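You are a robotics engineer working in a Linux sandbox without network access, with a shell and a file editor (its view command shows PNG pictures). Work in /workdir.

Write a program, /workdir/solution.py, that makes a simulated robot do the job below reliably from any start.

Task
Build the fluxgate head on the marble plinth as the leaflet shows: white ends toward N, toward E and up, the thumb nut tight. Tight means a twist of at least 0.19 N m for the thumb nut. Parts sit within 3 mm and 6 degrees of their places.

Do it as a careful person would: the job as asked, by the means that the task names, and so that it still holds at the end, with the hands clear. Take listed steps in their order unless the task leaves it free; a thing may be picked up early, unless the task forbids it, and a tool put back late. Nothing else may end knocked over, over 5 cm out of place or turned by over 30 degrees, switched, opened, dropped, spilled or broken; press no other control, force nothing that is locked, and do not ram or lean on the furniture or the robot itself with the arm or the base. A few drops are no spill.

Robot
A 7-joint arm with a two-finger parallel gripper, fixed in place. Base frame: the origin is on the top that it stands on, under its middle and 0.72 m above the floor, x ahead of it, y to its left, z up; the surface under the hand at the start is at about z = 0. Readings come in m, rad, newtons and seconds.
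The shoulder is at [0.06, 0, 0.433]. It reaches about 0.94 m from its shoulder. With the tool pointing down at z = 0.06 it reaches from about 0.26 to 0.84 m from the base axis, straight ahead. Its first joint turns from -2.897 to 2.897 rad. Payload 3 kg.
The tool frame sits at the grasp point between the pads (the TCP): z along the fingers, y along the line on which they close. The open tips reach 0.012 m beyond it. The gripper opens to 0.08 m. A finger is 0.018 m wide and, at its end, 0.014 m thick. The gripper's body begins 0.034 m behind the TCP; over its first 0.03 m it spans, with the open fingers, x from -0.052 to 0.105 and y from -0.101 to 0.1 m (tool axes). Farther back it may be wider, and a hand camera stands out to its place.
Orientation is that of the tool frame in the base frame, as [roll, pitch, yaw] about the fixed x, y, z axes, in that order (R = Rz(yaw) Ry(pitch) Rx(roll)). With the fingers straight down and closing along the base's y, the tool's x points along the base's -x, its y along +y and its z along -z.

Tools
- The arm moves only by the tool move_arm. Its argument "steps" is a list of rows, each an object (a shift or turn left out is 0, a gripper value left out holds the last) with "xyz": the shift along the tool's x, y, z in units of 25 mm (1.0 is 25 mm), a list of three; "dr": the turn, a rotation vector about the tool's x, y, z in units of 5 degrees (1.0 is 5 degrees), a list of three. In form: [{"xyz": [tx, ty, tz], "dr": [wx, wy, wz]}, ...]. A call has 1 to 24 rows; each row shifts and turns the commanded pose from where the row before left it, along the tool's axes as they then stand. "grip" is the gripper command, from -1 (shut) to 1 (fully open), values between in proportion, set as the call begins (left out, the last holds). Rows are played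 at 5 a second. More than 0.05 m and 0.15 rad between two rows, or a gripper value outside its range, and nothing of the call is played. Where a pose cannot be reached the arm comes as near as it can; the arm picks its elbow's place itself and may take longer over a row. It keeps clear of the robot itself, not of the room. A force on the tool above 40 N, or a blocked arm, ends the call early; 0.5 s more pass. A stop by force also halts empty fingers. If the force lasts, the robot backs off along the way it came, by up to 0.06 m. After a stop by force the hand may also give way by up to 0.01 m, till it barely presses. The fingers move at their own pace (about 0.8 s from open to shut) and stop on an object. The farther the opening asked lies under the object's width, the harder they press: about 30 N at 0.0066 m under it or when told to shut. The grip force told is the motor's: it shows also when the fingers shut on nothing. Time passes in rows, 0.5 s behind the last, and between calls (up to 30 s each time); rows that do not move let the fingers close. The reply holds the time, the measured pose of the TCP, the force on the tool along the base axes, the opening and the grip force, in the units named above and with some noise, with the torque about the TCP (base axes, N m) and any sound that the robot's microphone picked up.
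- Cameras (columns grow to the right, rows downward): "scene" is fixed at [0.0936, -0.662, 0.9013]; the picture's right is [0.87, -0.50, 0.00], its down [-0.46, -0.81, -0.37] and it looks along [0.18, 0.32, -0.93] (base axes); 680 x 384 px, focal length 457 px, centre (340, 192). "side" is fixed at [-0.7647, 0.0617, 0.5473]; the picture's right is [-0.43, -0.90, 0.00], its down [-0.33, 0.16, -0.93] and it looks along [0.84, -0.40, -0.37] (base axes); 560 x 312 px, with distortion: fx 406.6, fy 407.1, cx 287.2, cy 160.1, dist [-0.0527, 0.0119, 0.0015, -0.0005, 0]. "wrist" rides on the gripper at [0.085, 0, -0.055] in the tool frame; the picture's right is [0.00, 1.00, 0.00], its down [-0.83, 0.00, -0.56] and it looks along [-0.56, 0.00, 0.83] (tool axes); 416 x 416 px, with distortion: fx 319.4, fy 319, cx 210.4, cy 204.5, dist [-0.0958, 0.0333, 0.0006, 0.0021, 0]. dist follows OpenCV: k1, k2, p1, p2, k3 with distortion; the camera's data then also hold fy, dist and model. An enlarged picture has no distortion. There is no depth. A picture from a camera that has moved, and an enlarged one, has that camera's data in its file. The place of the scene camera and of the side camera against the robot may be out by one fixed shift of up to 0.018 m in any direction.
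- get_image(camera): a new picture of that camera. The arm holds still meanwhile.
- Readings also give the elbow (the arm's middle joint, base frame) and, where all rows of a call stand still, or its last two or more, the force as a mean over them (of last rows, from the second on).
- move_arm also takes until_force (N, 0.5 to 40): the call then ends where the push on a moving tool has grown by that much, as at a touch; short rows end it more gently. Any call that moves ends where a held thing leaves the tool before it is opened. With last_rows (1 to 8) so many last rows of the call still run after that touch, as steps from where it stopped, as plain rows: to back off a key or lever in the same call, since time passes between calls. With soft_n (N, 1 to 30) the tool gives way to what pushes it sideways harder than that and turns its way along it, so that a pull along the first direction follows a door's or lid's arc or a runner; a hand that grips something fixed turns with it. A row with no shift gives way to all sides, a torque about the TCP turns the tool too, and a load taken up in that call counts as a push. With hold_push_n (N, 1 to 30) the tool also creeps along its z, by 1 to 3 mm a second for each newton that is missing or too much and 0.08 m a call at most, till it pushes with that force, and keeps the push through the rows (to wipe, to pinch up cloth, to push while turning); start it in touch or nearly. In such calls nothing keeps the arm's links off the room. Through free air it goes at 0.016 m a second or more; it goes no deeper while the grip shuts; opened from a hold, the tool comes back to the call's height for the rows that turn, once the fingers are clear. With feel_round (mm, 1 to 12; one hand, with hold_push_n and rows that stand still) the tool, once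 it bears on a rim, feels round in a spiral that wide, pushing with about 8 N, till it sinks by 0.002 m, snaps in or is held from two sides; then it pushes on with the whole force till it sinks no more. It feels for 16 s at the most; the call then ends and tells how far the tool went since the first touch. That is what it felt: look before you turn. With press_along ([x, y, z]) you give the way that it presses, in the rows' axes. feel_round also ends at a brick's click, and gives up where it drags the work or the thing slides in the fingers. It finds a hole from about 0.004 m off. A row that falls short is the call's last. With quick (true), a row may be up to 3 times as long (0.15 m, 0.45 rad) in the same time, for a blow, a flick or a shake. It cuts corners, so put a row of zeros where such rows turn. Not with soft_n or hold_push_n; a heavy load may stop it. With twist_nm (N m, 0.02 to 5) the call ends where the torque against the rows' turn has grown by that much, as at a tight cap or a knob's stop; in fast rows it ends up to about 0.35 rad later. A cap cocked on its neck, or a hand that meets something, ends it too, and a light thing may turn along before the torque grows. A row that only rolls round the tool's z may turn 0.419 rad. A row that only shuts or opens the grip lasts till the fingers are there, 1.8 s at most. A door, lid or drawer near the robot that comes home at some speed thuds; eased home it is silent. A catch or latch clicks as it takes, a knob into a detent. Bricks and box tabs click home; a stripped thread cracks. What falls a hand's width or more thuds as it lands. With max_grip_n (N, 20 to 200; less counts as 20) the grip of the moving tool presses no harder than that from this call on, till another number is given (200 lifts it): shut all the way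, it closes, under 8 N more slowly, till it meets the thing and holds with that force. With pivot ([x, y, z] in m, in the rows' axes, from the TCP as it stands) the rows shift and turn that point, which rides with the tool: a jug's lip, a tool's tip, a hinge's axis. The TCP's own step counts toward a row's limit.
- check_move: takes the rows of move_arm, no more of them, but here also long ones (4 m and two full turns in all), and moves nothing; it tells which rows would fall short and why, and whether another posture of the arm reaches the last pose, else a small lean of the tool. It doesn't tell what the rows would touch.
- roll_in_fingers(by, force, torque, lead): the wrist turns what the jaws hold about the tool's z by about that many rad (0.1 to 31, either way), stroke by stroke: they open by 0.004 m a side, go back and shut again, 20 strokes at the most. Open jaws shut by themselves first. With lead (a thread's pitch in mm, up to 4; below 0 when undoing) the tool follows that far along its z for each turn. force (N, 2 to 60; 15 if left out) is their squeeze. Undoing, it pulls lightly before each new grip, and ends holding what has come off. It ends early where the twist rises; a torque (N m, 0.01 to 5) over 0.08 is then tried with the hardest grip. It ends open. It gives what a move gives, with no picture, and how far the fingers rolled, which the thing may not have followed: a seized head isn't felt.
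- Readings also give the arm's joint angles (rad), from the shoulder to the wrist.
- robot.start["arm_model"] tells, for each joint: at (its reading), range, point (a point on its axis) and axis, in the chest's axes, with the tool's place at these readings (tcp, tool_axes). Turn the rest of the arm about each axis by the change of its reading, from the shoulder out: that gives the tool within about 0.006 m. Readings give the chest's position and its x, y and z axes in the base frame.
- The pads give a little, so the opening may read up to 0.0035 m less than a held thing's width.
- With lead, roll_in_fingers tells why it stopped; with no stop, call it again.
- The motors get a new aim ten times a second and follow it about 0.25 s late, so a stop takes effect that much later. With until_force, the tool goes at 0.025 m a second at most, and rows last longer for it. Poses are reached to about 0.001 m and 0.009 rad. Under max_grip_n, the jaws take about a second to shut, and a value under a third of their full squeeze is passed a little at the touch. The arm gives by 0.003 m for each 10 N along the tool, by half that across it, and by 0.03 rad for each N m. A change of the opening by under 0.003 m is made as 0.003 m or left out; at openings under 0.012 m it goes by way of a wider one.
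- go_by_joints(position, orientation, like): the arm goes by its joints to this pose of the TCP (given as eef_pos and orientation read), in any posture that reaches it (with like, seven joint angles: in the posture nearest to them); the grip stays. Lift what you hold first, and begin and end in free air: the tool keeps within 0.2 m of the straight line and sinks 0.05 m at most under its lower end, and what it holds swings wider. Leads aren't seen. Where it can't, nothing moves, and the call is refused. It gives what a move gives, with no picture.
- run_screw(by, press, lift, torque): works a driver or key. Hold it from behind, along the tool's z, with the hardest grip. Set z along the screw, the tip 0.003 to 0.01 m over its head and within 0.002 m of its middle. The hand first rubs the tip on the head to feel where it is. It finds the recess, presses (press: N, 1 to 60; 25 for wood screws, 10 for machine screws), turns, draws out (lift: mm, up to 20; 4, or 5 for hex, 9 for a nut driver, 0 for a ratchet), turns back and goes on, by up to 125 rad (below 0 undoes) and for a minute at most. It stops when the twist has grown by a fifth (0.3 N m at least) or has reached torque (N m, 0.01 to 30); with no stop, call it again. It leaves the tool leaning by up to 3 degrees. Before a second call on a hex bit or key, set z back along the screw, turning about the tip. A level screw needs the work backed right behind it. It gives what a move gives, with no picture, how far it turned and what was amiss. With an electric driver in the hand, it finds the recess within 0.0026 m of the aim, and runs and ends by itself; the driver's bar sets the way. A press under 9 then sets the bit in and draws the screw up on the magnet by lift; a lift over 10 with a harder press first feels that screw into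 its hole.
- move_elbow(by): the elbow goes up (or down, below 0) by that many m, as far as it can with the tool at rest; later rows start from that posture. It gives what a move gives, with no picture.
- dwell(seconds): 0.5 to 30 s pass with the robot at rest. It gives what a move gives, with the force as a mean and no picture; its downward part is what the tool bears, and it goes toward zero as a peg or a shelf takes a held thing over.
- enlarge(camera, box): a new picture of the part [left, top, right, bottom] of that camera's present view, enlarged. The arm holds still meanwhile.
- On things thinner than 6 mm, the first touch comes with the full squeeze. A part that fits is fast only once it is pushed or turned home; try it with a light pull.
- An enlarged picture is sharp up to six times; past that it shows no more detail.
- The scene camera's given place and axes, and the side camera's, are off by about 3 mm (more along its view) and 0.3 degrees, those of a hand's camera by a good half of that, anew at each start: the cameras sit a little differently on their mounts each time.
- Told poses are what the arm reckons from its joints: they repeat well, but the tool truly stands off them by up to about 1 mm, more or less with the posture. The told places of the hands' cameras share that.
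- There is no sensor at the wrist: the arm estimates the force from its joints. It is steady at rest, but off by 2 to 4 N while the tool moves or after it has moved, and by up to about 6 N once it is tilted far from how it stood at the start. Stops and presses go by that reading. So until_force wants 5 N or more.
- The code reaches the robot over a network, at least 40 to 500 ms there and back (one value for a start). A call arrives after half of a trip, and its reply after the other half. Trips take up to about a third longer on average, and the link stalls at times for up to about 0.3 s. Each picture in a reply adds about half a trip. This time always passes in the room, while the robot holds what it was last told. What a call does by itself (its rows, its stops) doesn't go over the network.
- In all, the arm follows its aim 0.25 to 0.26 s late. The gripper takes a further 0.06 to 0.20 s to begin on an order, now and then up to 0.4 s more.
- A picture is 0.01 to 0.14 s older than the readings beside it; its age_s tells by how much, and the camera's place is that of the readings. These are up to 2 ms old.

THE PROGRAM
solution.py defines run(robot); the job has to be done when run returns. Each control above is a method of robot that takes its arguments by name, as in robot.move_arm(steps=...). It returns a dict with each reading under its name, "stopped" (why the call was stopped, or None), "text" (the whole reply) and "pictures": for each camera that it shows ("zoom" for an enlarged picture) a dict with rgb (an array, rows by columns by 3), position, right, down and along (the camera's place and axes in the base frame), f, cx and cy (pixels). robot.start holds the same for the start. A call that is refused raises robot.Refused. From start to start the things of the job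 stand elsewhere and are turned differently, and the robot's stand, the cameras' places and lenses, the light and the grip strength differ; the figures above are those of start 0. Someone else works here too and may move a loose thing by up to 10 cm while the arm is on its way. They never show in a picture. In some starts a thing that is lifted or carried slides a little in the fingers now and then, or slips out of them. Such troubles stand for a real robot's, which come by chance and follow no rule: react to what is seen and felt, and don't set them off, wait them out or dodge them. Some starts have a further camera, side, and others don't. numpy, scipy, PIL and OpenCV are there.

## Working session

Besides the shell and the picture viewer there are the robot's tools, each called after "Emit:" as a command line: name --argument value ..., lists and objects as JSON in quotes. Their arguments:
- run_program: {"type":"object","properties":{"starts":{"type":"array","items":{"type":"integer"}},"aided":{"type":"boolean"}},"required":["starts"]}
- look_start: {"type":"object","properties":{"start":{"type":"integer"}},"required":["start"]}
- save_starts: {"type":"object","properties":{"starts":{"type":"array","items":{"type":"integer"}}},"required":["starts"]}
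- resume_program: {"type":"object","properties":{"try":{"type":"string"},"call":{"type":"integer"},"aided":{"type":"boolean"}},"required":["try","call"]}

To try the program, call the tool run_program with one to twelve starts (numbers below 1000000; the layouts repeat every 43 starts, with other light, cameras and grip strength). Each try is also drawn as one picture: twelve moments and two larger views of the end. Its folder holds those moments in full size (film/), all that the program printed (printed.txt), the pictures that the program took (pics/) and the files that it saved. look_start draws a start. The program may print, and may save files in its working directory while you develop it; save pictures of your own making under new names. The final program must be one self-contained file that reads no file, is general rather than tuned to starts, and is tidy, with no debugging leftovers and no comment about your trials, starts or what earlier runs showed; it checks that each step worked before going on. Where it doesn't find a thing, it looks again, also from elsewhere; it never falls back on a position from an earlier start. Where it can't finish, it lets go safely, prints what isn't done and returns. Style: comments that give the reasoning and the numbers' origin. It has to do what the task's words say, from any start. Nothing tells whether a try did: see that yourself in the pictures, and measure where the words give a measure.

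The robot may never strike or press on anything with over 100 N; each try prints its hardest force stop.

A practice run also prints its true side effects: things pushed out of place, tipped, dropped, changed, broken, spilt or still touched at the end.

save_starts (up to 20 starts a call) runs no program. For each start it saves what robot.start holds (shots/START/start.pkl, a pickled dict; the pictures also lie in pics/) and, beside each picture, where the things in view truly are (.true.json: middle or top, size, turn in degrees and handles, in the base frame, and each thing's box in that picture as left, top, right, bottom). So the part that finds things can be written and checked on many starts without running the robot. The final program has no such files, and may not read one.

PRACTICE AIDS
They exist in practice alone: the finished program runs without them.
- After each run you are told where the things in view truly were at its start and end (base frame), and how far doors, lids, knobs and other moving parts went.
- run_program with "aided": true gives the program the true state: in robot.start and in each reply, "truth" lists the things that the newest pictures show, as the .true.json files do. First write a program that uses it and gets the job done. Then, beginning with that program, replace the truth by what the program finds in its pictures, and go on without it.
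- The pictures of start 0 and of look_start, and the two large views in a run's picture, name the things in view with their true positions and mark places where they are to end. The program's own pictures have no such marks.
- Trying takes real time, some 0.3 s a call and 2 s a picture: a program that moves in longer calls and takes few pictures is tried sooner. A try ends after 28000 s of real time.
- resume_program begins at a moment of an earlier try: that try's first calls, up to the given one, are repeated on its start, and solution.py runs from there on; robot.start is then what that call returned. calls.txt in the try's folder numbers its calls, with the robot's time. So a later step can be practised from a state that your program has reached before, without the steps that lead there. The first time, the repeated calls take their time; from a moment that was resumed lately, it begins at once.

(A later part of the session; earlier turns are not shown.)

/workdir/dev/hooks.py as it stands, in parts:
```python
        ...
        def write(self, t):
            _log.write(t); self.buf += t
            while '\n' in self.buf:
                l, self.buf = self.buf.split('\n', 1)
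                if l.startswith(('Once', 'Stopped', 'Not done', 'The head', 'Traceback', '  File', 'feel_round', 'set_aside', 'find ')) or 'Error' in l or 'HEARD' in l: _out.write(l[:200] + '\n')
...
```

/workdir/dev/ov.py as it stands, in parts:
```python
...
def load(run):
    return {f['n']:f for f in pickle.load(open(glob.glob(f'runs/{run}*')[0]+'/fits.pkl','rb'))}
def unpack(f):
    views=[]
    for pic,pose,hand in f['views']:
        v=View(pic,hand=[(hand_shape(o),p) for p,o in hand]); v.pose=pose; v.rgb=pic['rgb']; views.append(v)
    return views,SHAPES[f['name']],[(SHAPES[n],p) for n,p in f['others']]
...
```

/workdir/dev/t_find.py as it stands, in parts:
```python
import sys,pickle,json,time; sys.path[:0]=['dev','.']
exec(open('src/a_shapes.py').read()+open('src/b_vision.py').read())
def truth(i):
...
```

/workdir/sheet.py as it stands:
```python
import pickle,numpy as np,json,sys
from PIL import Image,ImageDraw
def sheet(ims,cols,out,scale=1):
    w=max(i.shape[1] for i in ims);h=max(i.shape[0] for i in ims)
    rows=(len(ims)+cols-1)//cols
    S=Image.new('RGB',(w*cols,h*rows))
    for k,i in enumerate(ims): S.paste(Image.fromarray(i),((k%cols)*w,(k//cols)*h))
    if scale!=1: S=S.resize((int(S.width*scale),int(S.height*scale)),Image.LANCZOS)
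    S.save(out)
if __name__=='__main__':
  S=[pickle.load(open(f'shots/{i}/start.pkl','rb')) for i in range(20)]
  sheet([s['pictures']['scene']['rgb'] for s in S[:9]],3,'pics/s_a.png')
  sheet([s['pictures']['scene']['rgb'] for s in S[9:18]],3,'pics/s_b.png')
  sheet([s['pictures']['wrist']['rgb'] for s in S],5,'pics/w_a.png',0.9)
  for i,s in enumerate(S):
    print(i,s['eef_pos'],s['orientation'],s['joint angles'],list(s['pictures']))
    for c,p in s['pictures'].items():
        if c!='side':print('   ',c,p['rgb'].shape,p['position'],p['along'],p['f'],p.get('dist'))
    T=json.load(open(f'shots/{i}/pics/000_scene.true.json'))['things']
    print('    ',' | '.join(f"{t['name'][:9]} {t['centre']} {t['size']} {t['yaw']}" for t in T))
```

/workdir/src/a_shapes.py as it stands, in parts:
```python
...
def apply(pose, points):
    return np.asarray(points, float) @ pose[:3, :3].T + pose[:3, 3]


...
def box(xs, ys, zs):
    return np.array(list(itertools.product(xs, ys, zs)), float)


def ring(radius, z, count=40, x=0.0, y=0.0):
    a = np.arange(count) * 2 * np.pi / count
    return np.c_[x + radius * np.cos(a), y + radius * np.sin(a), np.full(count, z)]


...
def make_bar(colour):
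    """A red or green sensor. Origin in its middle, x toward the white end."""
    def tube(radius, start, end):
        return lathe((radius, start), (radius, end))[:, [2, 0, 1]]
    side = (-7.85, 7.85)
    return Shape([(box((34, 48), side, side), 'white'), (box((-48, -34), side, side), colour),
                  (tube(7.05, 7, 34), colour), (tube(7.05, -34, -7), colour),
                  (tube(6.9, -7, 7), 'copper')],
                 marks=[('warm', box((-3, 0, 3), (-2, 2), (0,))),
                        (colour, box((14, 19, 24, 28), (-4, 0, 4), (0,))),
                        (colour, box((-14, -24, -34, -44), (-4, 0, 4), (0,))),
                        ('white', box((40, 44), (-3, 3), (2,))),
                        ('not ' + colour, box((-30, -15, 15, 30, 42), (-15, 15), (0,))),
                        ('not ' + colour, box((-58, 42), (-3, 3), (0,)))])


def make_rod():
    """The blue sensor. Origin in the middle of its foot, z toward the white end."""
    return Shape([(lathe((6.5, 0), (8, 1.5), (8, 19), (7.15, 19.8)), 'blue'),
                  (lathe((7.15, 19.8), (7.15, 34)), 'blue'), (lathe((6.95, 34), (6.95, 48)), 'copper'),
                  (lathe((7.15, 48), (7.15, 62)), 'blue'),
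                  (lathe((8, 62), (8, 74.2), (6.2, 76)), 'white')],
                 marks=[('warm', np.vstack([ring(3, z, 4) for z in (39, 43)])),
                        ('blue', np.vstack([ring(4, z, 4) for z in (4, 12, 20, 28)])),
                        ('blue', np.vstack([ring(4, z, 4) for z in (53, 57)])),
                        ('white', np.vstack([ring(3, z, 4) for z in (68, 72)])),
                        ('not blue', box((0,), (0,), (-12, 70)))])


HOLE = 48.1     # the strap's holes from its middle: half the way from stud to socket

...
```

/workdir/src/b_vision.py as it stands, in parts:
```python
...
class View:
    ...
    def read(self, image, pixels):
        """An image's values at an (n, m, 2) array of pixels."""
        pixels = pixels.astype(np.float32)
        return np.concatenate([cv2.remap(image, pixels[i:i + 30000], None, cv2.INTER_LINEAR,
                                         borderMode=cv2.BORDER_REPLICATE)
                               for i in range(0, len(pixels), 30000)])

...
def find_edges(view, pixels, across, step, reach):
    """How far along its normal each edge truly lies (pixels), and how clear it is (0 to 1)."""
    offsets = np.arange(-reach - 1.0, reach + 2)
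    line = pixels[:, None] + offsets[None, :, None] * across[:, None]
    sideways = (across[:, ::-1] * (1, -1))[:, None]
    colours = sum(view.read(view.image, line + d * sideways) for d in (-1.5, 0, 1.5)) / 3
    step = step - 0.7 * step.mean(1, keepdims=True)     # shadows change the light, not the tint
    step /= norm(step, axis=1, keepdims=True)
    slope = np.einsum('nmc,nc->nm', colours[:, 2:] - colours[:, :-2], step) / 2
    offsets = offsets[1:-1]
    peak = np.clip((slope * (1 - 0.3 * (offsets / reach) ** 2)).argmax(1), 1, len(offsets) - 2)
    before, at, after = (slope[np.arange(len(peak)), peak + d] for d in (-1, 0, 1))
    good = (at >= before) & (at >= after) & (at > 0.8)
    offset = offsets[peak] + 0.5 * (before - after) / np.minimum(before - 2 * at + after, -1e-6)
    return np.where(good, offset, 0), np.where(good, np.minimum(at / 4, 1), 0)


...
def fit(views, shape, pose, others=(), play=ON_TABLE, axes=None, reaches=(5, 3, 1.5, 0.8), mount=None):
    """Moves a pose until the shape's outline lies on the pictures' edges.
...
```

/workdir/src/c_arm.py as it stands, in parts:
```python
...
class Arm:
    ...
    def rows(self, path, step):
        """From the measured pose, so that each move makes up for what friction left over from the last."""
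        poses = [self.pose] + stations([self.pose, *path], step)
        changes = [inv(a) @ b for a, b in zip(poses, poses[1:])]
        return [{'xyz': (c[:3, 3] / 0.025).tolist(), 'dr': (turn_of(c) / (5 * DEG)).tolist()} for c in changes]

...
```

```bash
cd /workdir && for s in 1 8 11; do echo "--- $s"; grep -n "=== \|!!\|^roll\|feel_round" runs/018_start$s/trace.txt | cut -c1-200; done
```

```text
--- 1
16:survey ===   real 40s
34:!! pick: the red sensor has moved
45:find === red sensor  real 79s
65:pick === red sensor  real 103s
79:lower === True h 0.1
82:seat ===   real 134s
85:is_home === red sensor True real 136s
86:install === red sensor  real 136s
105:pick === green sensor  real 166s
118:feel_round t=133.0 [642.0, 69.4, 74.2] yaw -175.7 tilt 0.4 F=[-0.2, 1.9, 0.3] w=0.0131 stopped in row 5: it sank and bears again, or is held from two sides; the commanded pose is now the measured 
120:lower === True h -0.6
123:seat ===   real 212s
126:is_home === green sensor True real 215s
127:install === green sensor  real 215s
150:pick === blue sensor  real 247s
163:lower === True h 0.3
166:seat ===   real 289s
169:is_home === blue sensor True real 291s
170:install === blue sensor  real 291s
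192:pick === clamp strap  real 329s
206:lower === True h -0.8
209:seat ===   real 379s
212:is_home === clamp strap True real 382s
213:install === clamp strap  real 382s
231:pick === thumb nut  real 414s
243:lower === True h 0.5
246:thread === True
247:roll by 21.2 rolled 19.548 strokes 7 t=339.5 [674.4, 108.0, 102.3] yaw 58.2 tilt 0.8 F=[-0.8, 0.9, 0.7] w=0.0396 
248:roll by 22.9 rolled 15.708 strokes 6 t=404.0 [674.0, 108.2, 99.1] yaw 57.7 tilt 0.8 F=[-0.8, 0.0, -0.1] w=0.0386 
249:roll by 7.2 rolled 1.326 strokes 2 t=430.8 [673.4, 106.9, 100.2] yaw -150.7 tilt 0.9 F=[0.0, 1.0, 0.1] w=0.0386 the twist at the wrist rose to the torque asked for
252:seat ===   real 900s
253:install === thumb nut  real 900s
--- 8
16:survey ===   real 38s
27:find === red sensor  real 60s
46:pick === red sensor  real 84s
61:lower === True h 0.1
64:seat ===   real 116s
67:is_home === red sensor True real 119s
68:install === red sensor  real 119s
79:find === green sensor  real 145s
96:pick === green sensor  real 172s
109:lower === True h 1.2
112:seat ===   real 210s
115:is_home === green sensor True real 213s
116:install === green sensor  real 213s
147:pick === blue sensor  real 256s
160:lower === True h 0.6
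163:seat ===   real 297s
166:is_home === blue sensor True real 300s
167:install === blue sensor  real 300s
189:pick === clamp strap  real 333s
201:lower === True h -0.5
204:seat ===   real 386s
207:is_home === clamp strap True real 390s
208:install === clamp strap  real 390s
226:pick === thumb nut  real 424s
238:lower === True h 1.0
241:thread === True
242:roll by 21.2 rolled 18.675 strokes 7 t=362.4 [163.9, 380.5, 102.8] yaw 112.6 tilt 1.0 F=[0.5, -0.3, -2.1] w=0.039 
243:roll by 23.8 rolled 15.708 strokes 6 t=428.1 [164.0, 380.4, 100.6] yaw 111.7 tilt 1.3 F=[0.0, 0.9, -1.5] w=0.039 
244:roll by 8.1 rolled 1.92 strokes 3 t=454.0 [163.7, 380.3, 99.6] yaw -140.5 tilt 1.1 F=[0.9, -0.2, -1.3] w=0.0395 the twist at the wrist rose to the torque asked for
247:seat ===   real 806s
248:install === thumb nut  real 806s
--- 11
16:survey ===   real 36s
36:pick === red sensor  real 64s
42:!! sight_load: the red sensor is not seen in the fingers
55:lower === True h -0.5
58:seat ===   real 106s
61:is_home === red sensor True real 109s
62:install === red sensor  real 109s
78:!! pick: the green sensor has moved
88:find === green sensor  real 147s
105:pick === green sensor  real 174s
118:lower === True h 0.4
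121:seat ===   real 205s
124:is_home === green sensor True real 208s
125:install === green sensor  real 208s
156:pick === blue sensor  real 250s
169:lower === True h 0.6
172:seat ===   real 288s
175:is_home === blue sensor True real 291s
176:install === blue sensor  real 291s
198:pick === clamp strap  real 323s
212:lower === True h -0.9
215:seat ===   real 371s
218:is_home === clamp strap True real 374s
219:install === clamp strap  real 374s
237:pick === thumb nut  real 409s
249:lower === True h 0.6
252:thread === True
253:roll by 21.2 rolled 15.359 strokes 6 t=340.0 [530.6, 170.6, 104.3] yaw 61.5 tilt 0.4 F=[-0.1, 0.7, 0.3] w=0.0386 
254:roll by 27.1 rolled 15.708 strokes 6 t=405.9 [531.1, 171.2, 102.5] yaw 61.3 tilt 0.8 F=[-1.5, 1.1, 0.5] w=0.0386 
255:roll by 11.4 rolled 5.358 strokes 4 t=445.7 [530.9, 170.7, 101.4] yaw 147.9 tilt 0.8 F=[-0.9, 0.0, 1.0] w=0.0386 the twist at the wrist rose to the torque asked for
258:seat ===   real 838s
259:install === thumb nut  real 838s
```

```bash
cd /workdir && sed -n '10,46p' runs/018_start1/trace.txt | cut -c1-170; echo -------; sed -n '10,30p;69,80p;117,135p' runs/018_start8/trace.txt | cut -c1-170
```

```text
   fit#6 leaflet share 0.51 [653.3, 468.8, 0.1] yaw 2.2 tilt 0.0 d [-6.7, 0.3, 0.1]
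candidates red sensor 1.00@[602, 223, 8] 0.48@[580, 253, 8]
candidates green sensor 1.00@[505, 57, 8]
candidates blue sensor 0.95@[681, 267, 5] 0.59@[653, 278, 5]
candidates clamp strap 0.98@[790, 243, 14] 0.95@[795, 250, 0] 0.76@[1115, 463, 14]
candidates thumb nut 1.00@[807, 119, 0] 0.57@[760, 236, 0]
survey ===   real 40s
choose red sensor cost 1.7 direct True [602.2, 223.0, 13.5] yaw -32.0 tilt 0.0 x 0 o 0.036
swing dq 0.03 q [0.4, 0.6, -0.0, 2.1, 0.0, 0.5, -2.2] t=33.2 [602.0, 223.2, 160.1] yaw -31.9 tilt 0.3 F=[-0.4, 0.3, 1.2] w=0.08 
swing dq 0.01 q [0.4, 0.7, -0.0, 2.0, 0.0, 0.4, -2.2] t=34.3 [602.0, 222.6, 88.5] yaw -32.1 tilt 0.1 F=[-0.5, 1.6, 1.0] w=0.08 
candidates red sensor 1.00@[600, 224, 8] 0.62@[579, 252, 8]
   fit#7 red sensor share 0.85 [602.0, 222.2, 7.9] yaw -53.6 tilt 0.0 d [1.8, -1.6, -0.1]
   fit#8 red sensor share 0.24 [577.5, 255.0, 8.0] yaw 126.6 tilt 0.0 d [-1.6, 2.6, -0.0]
choose red sensor cost 1.7 direct True [602.0, 222.2, 13.4] yaw -33.6 tilt 0.0 x -0 o 0.036
can_follow True
open_to 0.036 f=0.0 t=38.3 [602.0, 222.5, 88.5] yaw -32.1 tilt 0.1 F=[-1.2, 0.9, 1.3] w=0.0361 
play err [0.5, -0.1, -0.0] t=39.3 [602.5, 222.1, 39.4] yaw -33.6 tilt 0.2 F=[-1.2, 1.1, 1.5] w=0.0361 
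candidates red sensor 1.00@[598, 226, 8] 0.68@[576, 257, 8]
   fit#9 red sensor share 0.47 [598.1, 227.0, 7.7] yaw -53.3 tilt 0.0 d [0.4, 0.6, -0.3]
   fit#10 red sensor share 0.10 [575.4, 256.9, 8.0] yaw 138.4 tilt 0.0 d [-0.3, 0.0, 0.0]
candidates red sensor 1.00@[598, 227, 8] 0.70@[576, 257, 8]
   fit#11 red sensor share 0.46 [598.0, 227.1, 7.7] yaw -53.2 tilt 0.0 d [0.2, 0.2, -0.3]
   fit#12 red sensor share 0.17 [575.9, 254.2, 8.0] yaw 135.1 tilt 0.0 d [0.1, -2.7, -0.0]
play err [-0.9, 0.4, -0.2] t=42.1 [601.1, 222.6, 88.2] yaw -33.6 tilt 0.1 F=[-0.4, 0.3, -1.6] w=0.0361 
!! pick: the red sensor has moved
Once more: the red sensor has moved.
play err [-0.5, 0.2, 0.8] t=44.6 [600.8, 223.0, 160.8] yaw -33.6 tilt 0.1 F=[0.1, 1.0, -1.2] w=0.0361 
swing dq 0.01 q [-1.1, -0.2, -0.0, 2.6, -0.0, 0.8, -0.0] t=49.4 [248.8, -375.1, 340.0] yaw 117.1 tilt 0.2 F=[0.3, 0.7, -0.2] w=0.0361 
candidates red sensor 1.00@[602, 222, 8] 0.48@[581, 260, 8]
choose red sensor cost 1.7 direct True [602.3, 222.4, 13.5] yaw 147.5 tilt 0.0 x 0 o 0.036
swing dq 0.00 q [0.4, 0.6, -0.0, 2.1, 0.0, 0.5, 1.0] t=55.4 [602.3, 221.3, 160.5] yaw 147.4 tilt 0.1 F=[-0.6, 0.2, 0.2] w=0.0361 
swing dq 0.01 q [0.4, 0.7, -0.0, 2.0, 0.0, 0.4, 1.0] t=57.2 [602.4, 222.7, 88.6] yaw 147.4 tilt 0.1 F=[-1.3, 0.1, 0.1] w=0.0361 
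candidates red sensor 1.00@[604, 219, 8] 0.60@[585, 248, 8]
   fit#13 red sensor share 0.86 [601.6, 222.6, 7.9] yaw -53.7 tilt 0.0 d [-2.6, 3.3, -0.1]
   fit#14 red sensor share 0.21 [585.4, 243.3, 8.0] yaw 129.7 tilt 0.0 d [0.2, -4.3, 0.0]
find === red sensor  real 79s
choose red sensor cost 1.7 direct True [601.6, 222.6, 13.4] yaw 146.3 tilt 0.0 x -0 o 0.036
-------
   fit#6 leaflet share 0.71 [-16.5, 536.1, 0.7] yaw 67.1 tilt 0.0 d [-2.0, -9.6, 0.7]
candidates red sensor 
candidates green sensor 
candidates blue sensor 0.94@[297, 498, 5] 0.52@[267, 490, 5]
candidates clamp strap 0.98@[363, 563, 14] 0.96@[362, 570, 0] 0.81@[355, 156, 14]
candidates thumb nut 0.98@[252, 577, 0] 0.79@[370, 543, 0]
survey ===   real 38s
swing dq 0.03 q [-0.0, -0.3, -0.0, 2.6, -0.0, 0.8, 0.0] t=32.6 [479.6, -16.1, 340.0] yaw 177.7 tilt 0.1 F=[1.0, 1.4, -1.3] w=0.08 
candidates red sensor 
swing dq 0.04 q [1.2, -0.4, 0.0, 2.7, 0.0, 1.0, -0.0] t=37.2 [182.5, 305.9, 321.4] yaw -112.2 tilt 14.9 F=[0.6, -1.0, -0.8] w=0.08 
candidates red sensor 1.00@[338, 157, 8] 0.56@[302, 163, 8]
choose red sensor cost 0.0 direct True [338.1, 156.7, 13.5] yaw 169.3 tilt 0.0 x 0 o 0.028
swing dq 0.05 q [0.5, 0.1, 0.0, 3.0, 0.0, 0.1, 0.7] t=41.7 [338.3, 156.9, 159.6] yaw 169.0 tilt 0.3 F=[-0.3, 0.8, -0.8] w=0.08 
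swing dq 0.05 q [0.5, 0.4, 0.0, 2.9, 0.1, -0.1, 0.7] t=43.2 [338.7, 157.1, 89.0] yaw 169.1 tilt 0.2 F=[0.3, 0.5, -0.9] w=0.08 
candidates red sensor 1.00@[339, 155, 8] 0.59@[304, 158, 8]
   fit#7 red sensor share 0.82 [335.5, 155.7, 7.9] yaw -9.7 tilt 0.0 d [-3.9, 0.6, -0.1]
   fit#8 red sensor share 0.16 [309.1, 160.5, 8.0] yaw -179.0 tilt 0.0 d [5.1, 2.2, -0.0]
find === red sensor  real 60s
choose red sensor cost 0.0 direct True [335.5, 155.7, 13.4] yaw 170.3 tilt 0.0 x -0 o 0.028
play err [-0.1, 0.1, -0.7] t=46.2 [335.4, 155.8, 87.7] yaw 170.4 tilt 0.2 F=[-0.3, 0.7, -1.6] w=0.08 
candidates red sensor 1.00@[339, 156, 8] 0.60@[304, 159, 8]
play err [-0.2, 0.3, -0.5] t=85.9 [202.8, 352.2, 159.5] yaw -170.5 tilt 0.2 F=[-0.4, 0.1, -2.1] w=0.019 
swing dq 0.01 q [-0.0, -0.2, -0.0, 2.6, 0.0, 0.8, -0.0] t=90.6 [479.5, -16.4, 340.2] yaw 177.9 tilt 0.1 F=[-0.5, 1.1, -0.4] w=0.019 
candidates green sensor 
swing dq 0.03 q [1.2, -0.4, 0.0, 2.7, 0.0, 1.0, 0.0] t=95.0 [183.4, 305.8, 321.6] yaw -112.4 tilt 15.0 F=[0.9, -0.1, -1.0] w=0.019 
candidates green sensor 1.00@[290, 107, 8]
choose green sensor cost 0.8 direct True [290.4, 107.0, 15.1] yaw -21.7 tilt 12.0 x 0 o 0.028
swing dq 0.01 q [0.4, 0.1, 0.0, 2.8, -1.4, 0.1, -1.1] t=101.2 [352.3, 169.3, 160.5] yaw -21.6 tilt 11.9 F=[-0.1, 0.5, -1.0] w=0.019 
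swing dq 0.03 q [0.3, 0.4, 0.0, 2.7, -2.1, 0.2, -0.3] t=103.2 [323.7, 148.3, 88.3] yaw -21.8 tilt 12.3 F=[0.3, 0.9, -0.3] w=0.019 
candidates green sensor 0.99@[283, 106, 8]
   fit#22 green sensor share 0.74 [287.3, 106.8, 7.8] yaw -21.3 tilt 0.0 d [4.0, 0.5, -0.2]
find === green sensor  real 145s
choose green sensor cost 0.8 direct True [287.3, 106.8, 14.9] yaw -21.3 tilt 12.0 x -0 o 0.028
choose blue sensor cost 0.0 direct True [296.8, 497.5, 72.0] yaw 180.0 tilt 0.0 x -0 o 0.03
play err [-0.4, 0.1, -0.2] t=148.6 [202.9, 351.5, 159.8] yaw -80.5 tilt 9.2 F=[0.2, 0.4, -1.8] w=0.019 
swing dq 0.00 q [1.1, 0.5, 0.0, 2.2, 0.0, 0.5, 1.1] t=151.6 [296.7, 497.5, 160.2] yaw -180.0 tilt 0.2 F=[-0.2, -0.5, -1.6] w=0.019 
swing dq 0.01 q [1.1, 0.5, 0.0, 2.2, 0.0, 0.4, 1.1] t=152.6 [296.9, 497.1, 146.7] yaw -179.9 tilt 0.2 F=[-0.9, -0.2, -0.7] w=0.019 
candidates blue sensor 0.85@[290, 495, 5] 0.61@[269, 510, 8] 0.54@[272, 519, 5]
   fit#32 blue sensor share 0.79 [295.6, 499.3, 5.0] yaw -9.5 tilt 0.0 d [5.1, 4.1, 0.0]
   fit#33 blue sensor share 0.23 [271.2, 501.8, 8.0] yaw -176.0 tilt 90.0 d [2.4, -8.0, 0.0]
   fit#34 blue sensor share 0.12 [273.3, 523.1, 5.0] yaw 0.0 tilt 0.0 d [0.8, 3.9, 0.0]
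choose blue sensor cost 0.0 direct True [295.6, 499.3, 72.0] yaw 150.0 tilt 0.0 x 0 o 0.03
play err [-0.2, 1.0, 0.7] t=156.7 [296.6, 498.0, 160.7] yaw -179.9 tilt 0.2 F=[0.4, 0.4, -3.0] w=0.019 
swing dq 0.01 q [1.1, 0.5, 0.0, 2.2, 0.0, 0.5, 1.7] t=158.5 [295.5, 499.0, 159.6] yaw 149.9 tilt 0.2 F=[0.5, 0.4, -2.6] w=0.019 
swing dq 0.01 q [1.1, 0.5, 0.0, 2.2, 0.0, 0.4, 1.6] t=159.5 [295.6, 499.5, 147.4] yaw 150.0 tilt 0.2 F=[0.5, 1.1, -1.3] w=0.019 
candidates blue sensor 0.98@[295, 500, 5] 0.58@[278, 522, 8] 0.57@[268, 488, 5]
   fit#35 blue sensor share 0.84 [295.6, 499.5, 5.0] yaw 0.9 tilt 0.0 d [0.3, -0.6, -0.0]
   fit#36 blue sensor share 0.23 [274.0, 518.1, 8.0] yaw 137.4 tilt 90.0 d [-3.7, -3.6, -0.0]
   fit#37 blue sensor share 0.11 [263.7, 490.4, 5.0] yaw 0.3 tilt 0.0 d [-4.7, 2.3, 0.0]
choose blue sensor cost 0.0 direct True [295.6, 499.5, 72.0] yaw 150.0 tilt 0.0 x 0 o 0.03
can_follow True
open_to 0.030 f=0.1 t=164.7 [295.5, 499.3, 147.0] yaw 150.0 tilt 0.2 F=[0.1, 1.0, -1.0] w=0.03 
```

```bash
cd /workdir && sed -n '10,16p;30,54p;63,89p;126,145p' runs/018_start11/trace.txt | cut -c1-170
```

```text
   fit#6 leaflet share 0.78 [519.4, 379.1, 0.5] yaw 0.6 tilt 0.0 d [-2.2, -1.0, 0.5]
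candidates red sensor 1.00@[498, -37, 8] 0.52@[533, -33, 8]
candidates green sensor 0.99@[353, 2, 8]
candidates blue sensor 0.93@[763, 59, 5] 0.53@[340, -1, 5] 0.48@[770, 6, 8]
candidates clamp strap 0.97@[816, 185, 14] 0.94@[817, 191, 0] 0.82@[114, 186, 14]
candidates thumb nut 1.00@[631, -72, 0] 0.68@[352, -1, 0]
survey ===   real 36s
play err [-0.5, -0.4, -0.4] t=38.5 [497.4, -37.6, 34.9] yaw -171.8 tilt 0.3 F=[0.5, 0.4, 1.6] w=0.0284 
play err [0.5, -0.4, 1.3] t=40.8 [498.4, -37.6, 14.6] yaw -171.8 tilt 0.2 F=[0.8, 1.1, 1.3] w=0.0284 
open_to 0.000 f=23.2 t=42.6 [498.3, -37.6, 14.7] yaw -171.3 tilt 0.3 F=[0.7, 1.2, 1.9] w=0.0132 
play err [0.2, 0.2, -0.4] t=44.7 [498.1, -37.0, 87.9] yaw -171.7 tilt 0.3 F=[-0.9, 0.8, -0.8] w=0.0132 
   fit#11 red sensor share 0.96 [497.7, -37.2, 80.7] yaw -171.9 tilt 0.4 d [0.1, -0.2, -0.0]
sight_load held [0.27, -0.18, 6.94] x [1.0, 0.003, 0.001] z [0.001, -0.005, -1.0]
pick === red sensor  real 64s
play err [-0.2, 0.5, 0.4] t=47.5 [497.8, -36.5, 160.4] yaw -171.6 tilt 0.3 F=[-0.9, 0.9, 0.1] w=0.0132 
swing dq 0.01 q [0.3, 0.4, 0.0, 2.3, 0.0, 0.4, -3.0] t=52.0 [568.1, 141.7, 160.1] yaw 7.0 tilt 0.2 F=[0.3, 0.8, -0.2] w=0.0132 
swing dq 0.01 q [0.3, 0.6, -0.0, 2.3, 0.0, 0.3, -3.0] t=53.1 [567.8, 141.9, 112.1] yaw 7.4 tilt 0.2 F=[-0.1, 1.2, 0.7] w=0.0132 
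   fit#12 red sensor share 0.42 [569.5, 142.0, 106.3] yaw 7.2 tilt 0.3 d [1.4, -0.2, 1.3]
   fit#13 red sensor share 0.23 [544.8, 138.5, 92.4] yaw 8.3 tilt 10.1 d [1.7, -0.5, -0.6]
!! sight_load: the red sensor is not seen in the fingers
Once more: the red sensor is not seen in the fingers.
play err [0.5, -0.6, 0.7] t=56.8 [568.6, 141.1, 112.8] yaw 7.4 tilt 0.2 F=[-0.1, 1.2, 0.8] w=0.0132 
   fit#14 red sensor share 0.54 [570.5, 141.3, 107.7] yaw 7.3 tilt 0.7 d [1.8, -0.1, 2.0]
   fit#15 red sensor share 0.36 [565.6, 141.4, 112.4] yaw 8.5 tilt 2.4 d [-0.2, 0.4, 0.7]
sight_load held [2.03, 0.17, 4.97] x [1.0, 0.003, -0.011] z [-0.011, -0.009, -1.0]
   fit#16 plinth share 0.83 [569.0, 141.7, 0.2] yaw -82.8 tilt 0.0 d [0.6, -0.2, 0.2]
play err [-0.3, 0.3, -0.4] t=60.0 [566.7, 141.9, 74.0] yaw 7.0 tilt 0.8 F=[-0.9, 1.1, 0.6] w=0.0132 
   fit#17 red sensor share 0.80 [567.2, 141.8, 67.9] yaw 6.7 tilt 0.2 d [-1.6, -0.4, -1.3]
sight_load held [0.4, 0.35, 6.25] x [1.0, 0.005, -0.002] z [-0.002, -0.012, -1.0]
   fit#18 plinth share 0.87 [569.5, 141.7, 0.4] yaw -82.8 tilt 0.0 d [0.5, 0.0, 0.4]
play err [0.4, -0.5, -0.2] t=62.6 [569.5, 141.4, 71.7] yaw 7.5 tilt 0.8 F=[-0.9, 1.6, 0.1] w=0.0132 
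play err [-0.1, 0.5, 3.5] t=66.1 [569.0, 142.4, 58.4] yaw 7.5 tilt 0.7 F=[-0.5, 0.7, 1.5] w=0.0132 stopped in row 13: the force on the tool changed by as much as was aske
choose green sensor cost 0.0 direct True [353.4, 1.9, 13.5] yaw -66.7 tilt 0.0 x 0 o 0.028
play err [-0.9, 0.1, 0.4] t=73.9 [567.8, 141.9, 160.4] yaw 7.5 tilt 0.7 F=[0.1, 1.7, 0.5] w=0.0192 
swing dq 0.02 q [0.0, 0.1, -0.0, 3.0, 0.0, 0.1, -2.0] t=76.1 [374.2, 2.5, 160.1] yaw -66.7 tilt 0.2 F=[0.2, 1.4, 1.2] w=0.0192 
swing dq 0.01 q [0.0, 0.4, -0.0, 2.9, 0.0, -0.2, -2.0] t=77.5 [353.5, 2.4, 88.4] yaw -66.5 tilt 0.2 F=[0.3, 1.2, 0.3] w=0.0192 
candidates green sensor 1.00@[353, 2, 8]
   fit#21 green sensor share 0.86 [354.1, -0.4, 8.0] yaw -67.7 tilt 0.0 d [1.3, -2.7, -0.0]
choose green sensor cost 0.0 direct True [354.1, -0.4, 13.5] yaw -67.7 tilt 0.0 x -0 o 0.028
can_follow True
open_to 0.028 f=0.1 t=81.2 [353.5, 2.4, 88.6] yaw -66.5 tilt 0.2 F=[0.3, 1.0, 0.3] w=0.0284 
play err [0.1, 0.0, -0.9] t=82.2 [354.2, -0.4, 38.6] yaw -68.1 tilt 0.2 F=[-0.3, 1.2, 1.2] w=0.0284 
candidates green sensor 1.00@[352, 6, 8]
   fit#22 green sensor share 0.41 [351.3, 6.2, 7.7] yaw -67.7 tilt 0.0 d [-0.5, 0.1, -0.3]
candidates green sensor 1.00@[352, 6, 8]
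   fit#23 green sensor share 0.33 [351.4, 6.3, 7.9] yaw -67.7 tilt 0.0 d [-0.5, 0.1, -0.1]
play err [-0.8, -0.4, 0.7] t=85.0 [353.3, -0.8, 89.2] yaw -67.6 tilt 0.4 F=[-0.7, 0.4, -0.6] w=0.0284 
!! pick: the green sensor has moved
Once more: the green sensor has moved.
play err [0.7, -0.1, 0.7] t=87.5 [376.3, -0.8, 160.7] yaw -67.6 tilt 0.4 F=[-0.1, 0.9, 1.5] w=0.0284 
swing dq 0.03 q [-0.9, -0.3, -0.0, 2.6, -0.0, 0.8, 0.0] t=90.9 [303.4, -341.9, 340.2] yaw 125.4 tilt 0.0 F=[-0.6, 1.8, 0.8] w=0.0284 
candidates green sensor 0.99@[353, 2, 8]
choose green sensor cost 0.8 direct True [353.3, 2.4, 15.1] yaw -68.0 tilt 12.0 x 0 o 0.028
swing dq 0.02 q [-0.1, 0.1, 0.0, 2.9, -1.2, 0.2, -0.9] t=96.0 [382.7, 25.0, 160.1] yaw -68.0 tilt 12.3 F=[-1.1, 0.7, 0.8] w=0.0284 
swing dq 0.02 q [-0.1, 0.4, 0.0, 2.7, -1.9, 0.2, -0.1] t=97.9 [347.4, 16.6, 88.1] yaw -68.1 tilt 12.0 F=[-0.4, 1.4, 1.0] w=0.0284 
candidates green sensor 1.00@[353, 2, 8]
   fit#24 green sensor share 0.87 [354.0, -0.4, 7.9] yaw -67.8 tilt 0.0 d [0.7, -2.4, -0.1]
find === green sensor  real 147s
choose green sensor cost 0.8 direct True [354.0, -0.4, 15.0] yaw -67.8 tilt 12.0 x -0 o 0.028
choose blue sensor cost 0.0 direct True [763.4, 58.9, 72.0] yaw 135.0 tilt 0.0 x -0 o 0.03
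play err [-0.1, 0.3, -0.3] t=137.8 [569.6, 142.3, 159.7] yaw -81.6 tilt 14.7 F=[0.4, 0.6, -0.1] w=0.0192 
swing dq 0.04 q [0.1, 0.8, -0.0, 1.5, 0.0, 0.8, 0.9] t=141.2 [763.2, 59.4, 160.1] yaw 134.9 tilt 0.1 F=[0.0, 0.8, 0.2] w=0.0192 
swing dq 0.04 q [0.1, 0.9, -0.0, 1.5, 0.0, 0.8, 0.8] t=142.1 [763.5, 59.1, 146.7] yaw 135.0 tilt 0.2 F=[0.0, 1.6, -0.7] w=0.0192 
candidates blue sensor 0.98@[760, 58, 5] 0.64@[751, 85, 8] 0.52@[736, 42, 5]
   fit#34 blue sensor share 0.82 [763.6, 59.8, 5.0] yaw -4.9 tilt 0.0 d [3.5, 1.6, -0.0]
   fit#35 blue sensor share 0.22 [744.0, 80.7, 8.1] yaw -47.6 tilt 90.0 d [-6.7, -4.4, 0.1]
   fit#36 blue sensor share 0.09 [738.5, 43.8, 5.0] yaw 4.2 tilt 0.0 d [2.4, 2.2, -0.0]
choose blue sensor cost 0.0 direct True [763.6, 59.8, 72.0] yaw 90.0 tilt 0.0 x 0 o 0.03
play err [-0.5, -0.2, 0.1] t=145.8 [762.7, 59.0, 160.1] yaw 135.0 tilt 0.1 F=[0.0, 1.7, 0.6] w=0.0192 
swing dq 0.03 q [0.1, 0.8, -0.0, 1.5, 0.0, 0.8, 1.6] t=147.7 [763.3, 59.4, 159.8] yaw 90.0 tilt 0.2 F=[-0.6, 2.5, 0.7] w=0.0192 
swing dq 0.03 q [0.1, 0.9, -0.0, 1.5, 0.0, 0.8, 1.6] t=148.6 [764.5, 59.8, 147.8] yaw 90.1 tilt 0.2 F=[0.1, 0.8, 1.8] w=0.0192 
candidates blue sensor 0.96@[764, 57, 5] 0.63@[774, 86, 8] 0.54@[730, 59, 5]
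   fit#37 blue sensor share 0.93 [764.2, 59.9, 5.0] yaw 3.4 tilt 0.0 d [0.4, 2.9, 0.0]
   fit#38 blue sensor share 0.21 [768.2, 87.8, 8.0] yaw -94.7 tilt 90.0 d [-6.2, 1.6, 0.0]
   fit#39 blue sensor share 0.11 [730.0, 54.9, 5.0] yaw -0.2 tilt 0.0 d [-0.3, -4.1, 0.0]
choose blue sensor cost 0.0 direct True [764.2, 59.9, 72.0] yaw 90.0 tilt 0.0 x -0 o 0.03
can_follow True
open_to 0.030 f=0.0 t=152.9 [763.8, 59.8, 147.0] yaw 90.1 tilt 0.2 F=[-0.1, 0.7, 1.8] w=0.0302 
play err [-0.1, 0.1, 0.2] t=153.9 [764.1, 60.0, 98.2] yaw 90.1 tilt 0.3 F=[0.2, 0.4, 0.3] w=0.0302 
```

```bash
cd /workdir && sed -i 's|glob.glob(f.runs/{run}\*.)\[0\]|glob.glob(f"runs/{run}*")[0]|' dev/ov.py && python dev/ov.py 018_start11 12 14:1 22
```

```text
(no output)
```

View /workdir/pics/v.png

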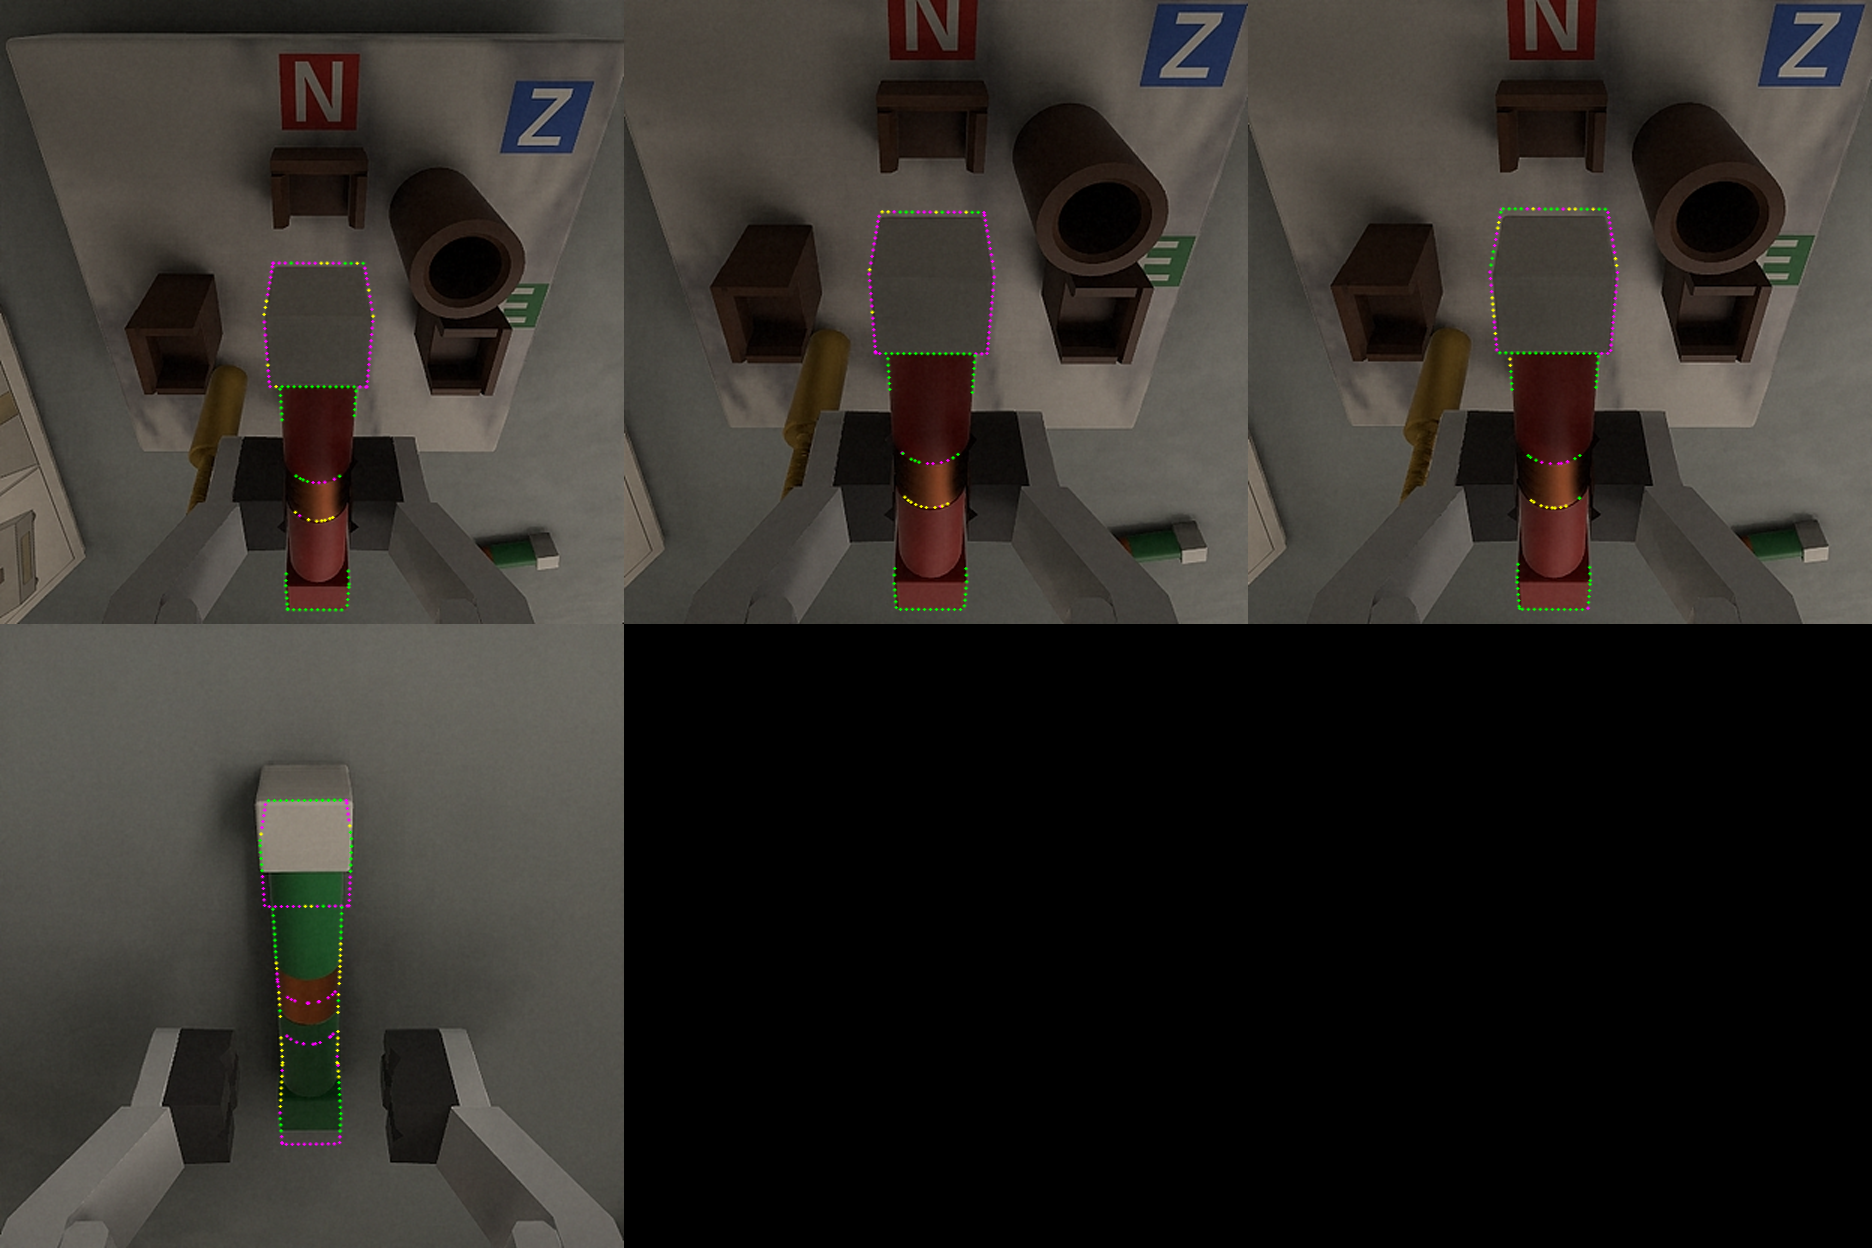

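```bash
cd /workdir && ls runs/018_start8/pics | head -8; python - <<'EOF'
import glob,cv2,sys
sys.path.insert(0,'.')
import sheet
ims=[]
for s in (8,1,5,11):
    f=sorted(glob.glob(f'runs/018_start{s}/pics/*scene.png'))
    f=[x for x in f if '000_' not in x][0]
    ims.append(cv2.imread(f)[:,:,::-1].copy())
sheet.sheet(ims,2,'pics/v.png')
EOF
```

```text
000_scene.json
000_scene.png
000_side.json
000_side.png
000_wrist.json
000_wrist.png
003_scene.json
003_scene.png
```

View /workdir/pics/v.png

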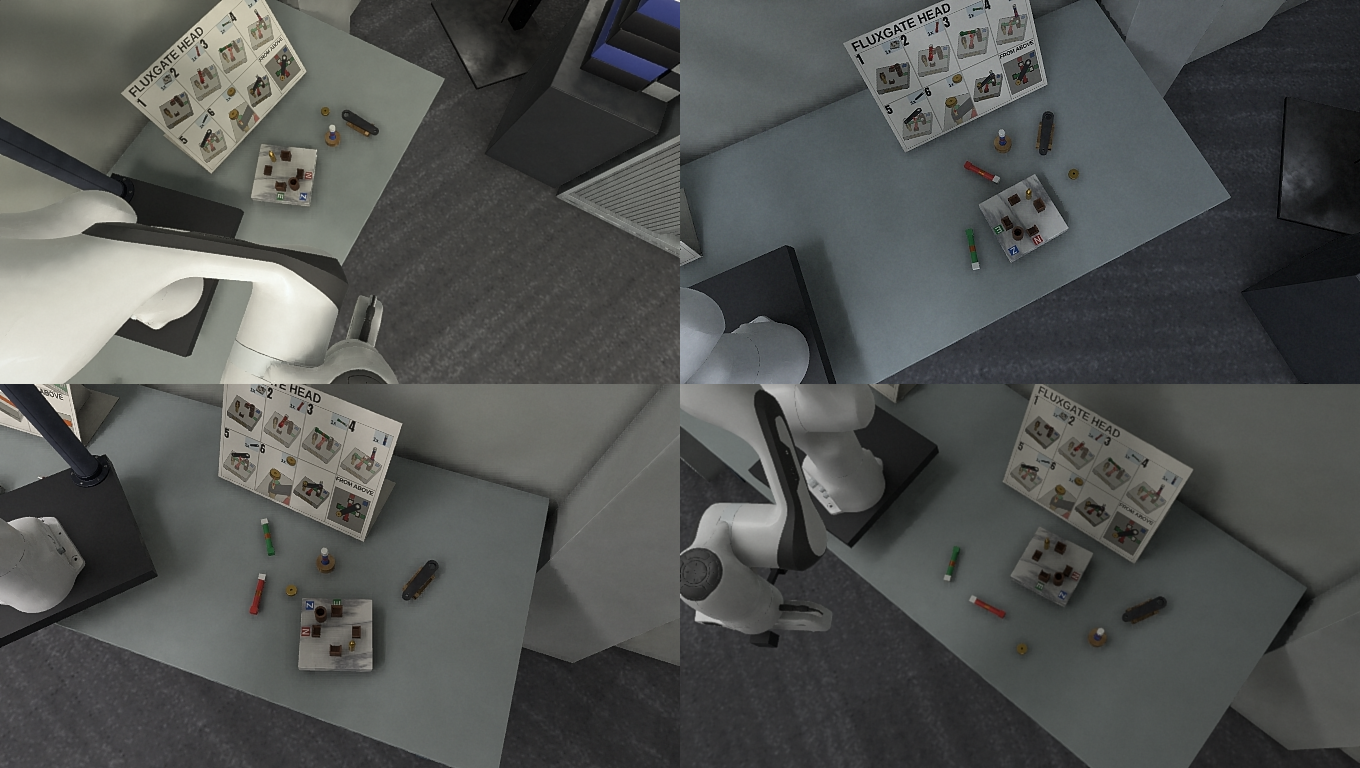

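```bash
cd /workdir && python - <<'EOF'
p='src/a_shapes.py'; s=open(p).read()
old=s[s.index("                 marks=[('warm', box((-3, 0, 3), (-2, 2), (0,))),"):s.index("def make_rod():")]
new="""                 marks=[('warm', box((-3, 0, 3), (-2, 2), (5.5,))),
                        (colour, box((12, 18, 24, 29), (-3, 0, 3), (5.5,))),
                        (colour, box((-12, -24, -34, -44), (-3, 0, 3), (5.5,))),
                        ('white', box((39, 44), (-3, 3), (6,))),
                        ('not ' + colour, box((-30, -15, 15, 30, 42), (-15, 15), (0,))),
                        ('not ' + colour, box((-60, 40), (-3, 3), (6,)))])


"""
s=s.replace(old,new)
old=s[s.index("                 marks=[('warm', np.vstack([ring(3, z, 4) for z in (39, 43)])),"):s.index("HOLE = 48.1")]
new="""                 marks=[(look, box((-5.5,), (-2, 2), zs)) for look, zs in (
                     ('warm', (38, 41, 44)), ('blue', (4, 12, 20, 29)), ('blue', (53, 57)), ('white', (67, 72)),
                     ('not blue', (-12, 68)))])


"""
s=s.replace(old,new)
s=s.replace('''"""The blue sensor. Origin in the middle of its foot, z toward the white end."""''','''"""The blue sensor. Origin in the middle of its foot, z toward the white end, the marks on its -x side."""''')
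s=s.replace('''"""A red or green sensor. Origin in its middle, x toward the white end."""''','''"""A red or green sensor. Origin in its middle, x toward the white end, the marks on its top."""''')
open(p,'w').write(s)

p='src/b_vision.py'; s=open(p).read()
s=s.replace("""    step = step - 0.7 * step.mean(1, keepdims=True)     # shadows change the light, not the tint
    step /= norm(step, axis=1, keepdims=True)
    slope = np.einsum('nmc,nc->nm', colours[:, 2:] - colours[:, :-2], step) / 2
""","""    either = (np.ptp(step, axis=1) < 0.15) & (np.abs(step.mean(1)) < 0.6)       # shaded white is darker than marble
    step = step - 0.7 * step.mean(1, keepdims=True)     # shadows change the light, not the tint
    step /= norm(step, axis=1, keepdims=True)
    slope = np.einsum('nmc,nc->nm', colours[:, 2:] - colours[:, :-2], step) / 2
    slope[either] = np.maximum(slope[either], -0.7 * slope[either])
""")
open(p,'w').write(s)
EOF
cat > dev/refit.py <<'EOF'
"""refit the recorded fits with the present code: python dev/refit.py RUN..."""
import sys; runs=sys.argv[1:]; sys.argv=['x']
exec(open('/workdir/dev/ov.py').read().split("if __name__")[0])
for run in runs:
    F=load(run); rows={}
    for n,f in F.items():
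        if f['result'][1]<.38 or f['name']=='leaflet' or f['k'].get('mount') is not None: continue
        views,shape,others=unpack(f)
        r=fit(views,shape,f['pose'],others,*f['a'],**f['k'])
        d=norm(apply(r[0],shape.middle)-apply(f['result'][0],shape.middle))*1e3
        rows.setdefault(f['name'],[]).append((n,f['result'][1],r[1],d))
    for k,v in rows.items():
        v=np.array(v); print(run,k,len(v),'old',v[:,1].mean().round(3),'new',v[:,2].mean().round(3),'min',v[:,2].min().round(2),'moved',[(int(a[0]),round(a[1],2),round(a[2],2),round(a[3],1)) for a in v.tolist() if a[3]>.4])
EOF
python dev/refit.py 018_start11 018_start8 2>&1 | cut -c1-250
```

```text
018_start11 plinth 17 old 0.837 new 0.831 min 0.75 moved []
018_start11 red sensor 7 old 0.762 new 0.865 min 0.76 moved [(12, 0.42, 0.85, 1.4), (14, 0.54, 0.86, 2.5)]
018_start11 green sensor 9 old 0.821 new 0.818 min 0.43 moved []
018_start11 blue sensor 7 old 0.904 new 0.944 min 0.89 moved []
018_start11 clamp strap 8 old 0.744 new 0.745 min 0.38 moved []
018_start11 thumb nut 5 old 0.942 new 0.942 min 0.9 moved []
018_start8 plinth 18 old 0.828 new 0.824 min 0.45 moved [(3, 0.49, 0.45, 3.3)]
018_start8 red sensor 9 old 0.764 new 0.8 min 0.7 moved []
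018_start8 green sensor 7 old 0.834 new 0.829 min 0.73 moved []
018_start8 blue sensor 7 old 0.881 new 0.937 min 0.86 moved []
018_start8 clamp strap 6 old 0.854 new 0.854 min 0.68 moved []
018_start8 thumb nut 5 old 0.945 new 0.945 min 0.92 moved []
```

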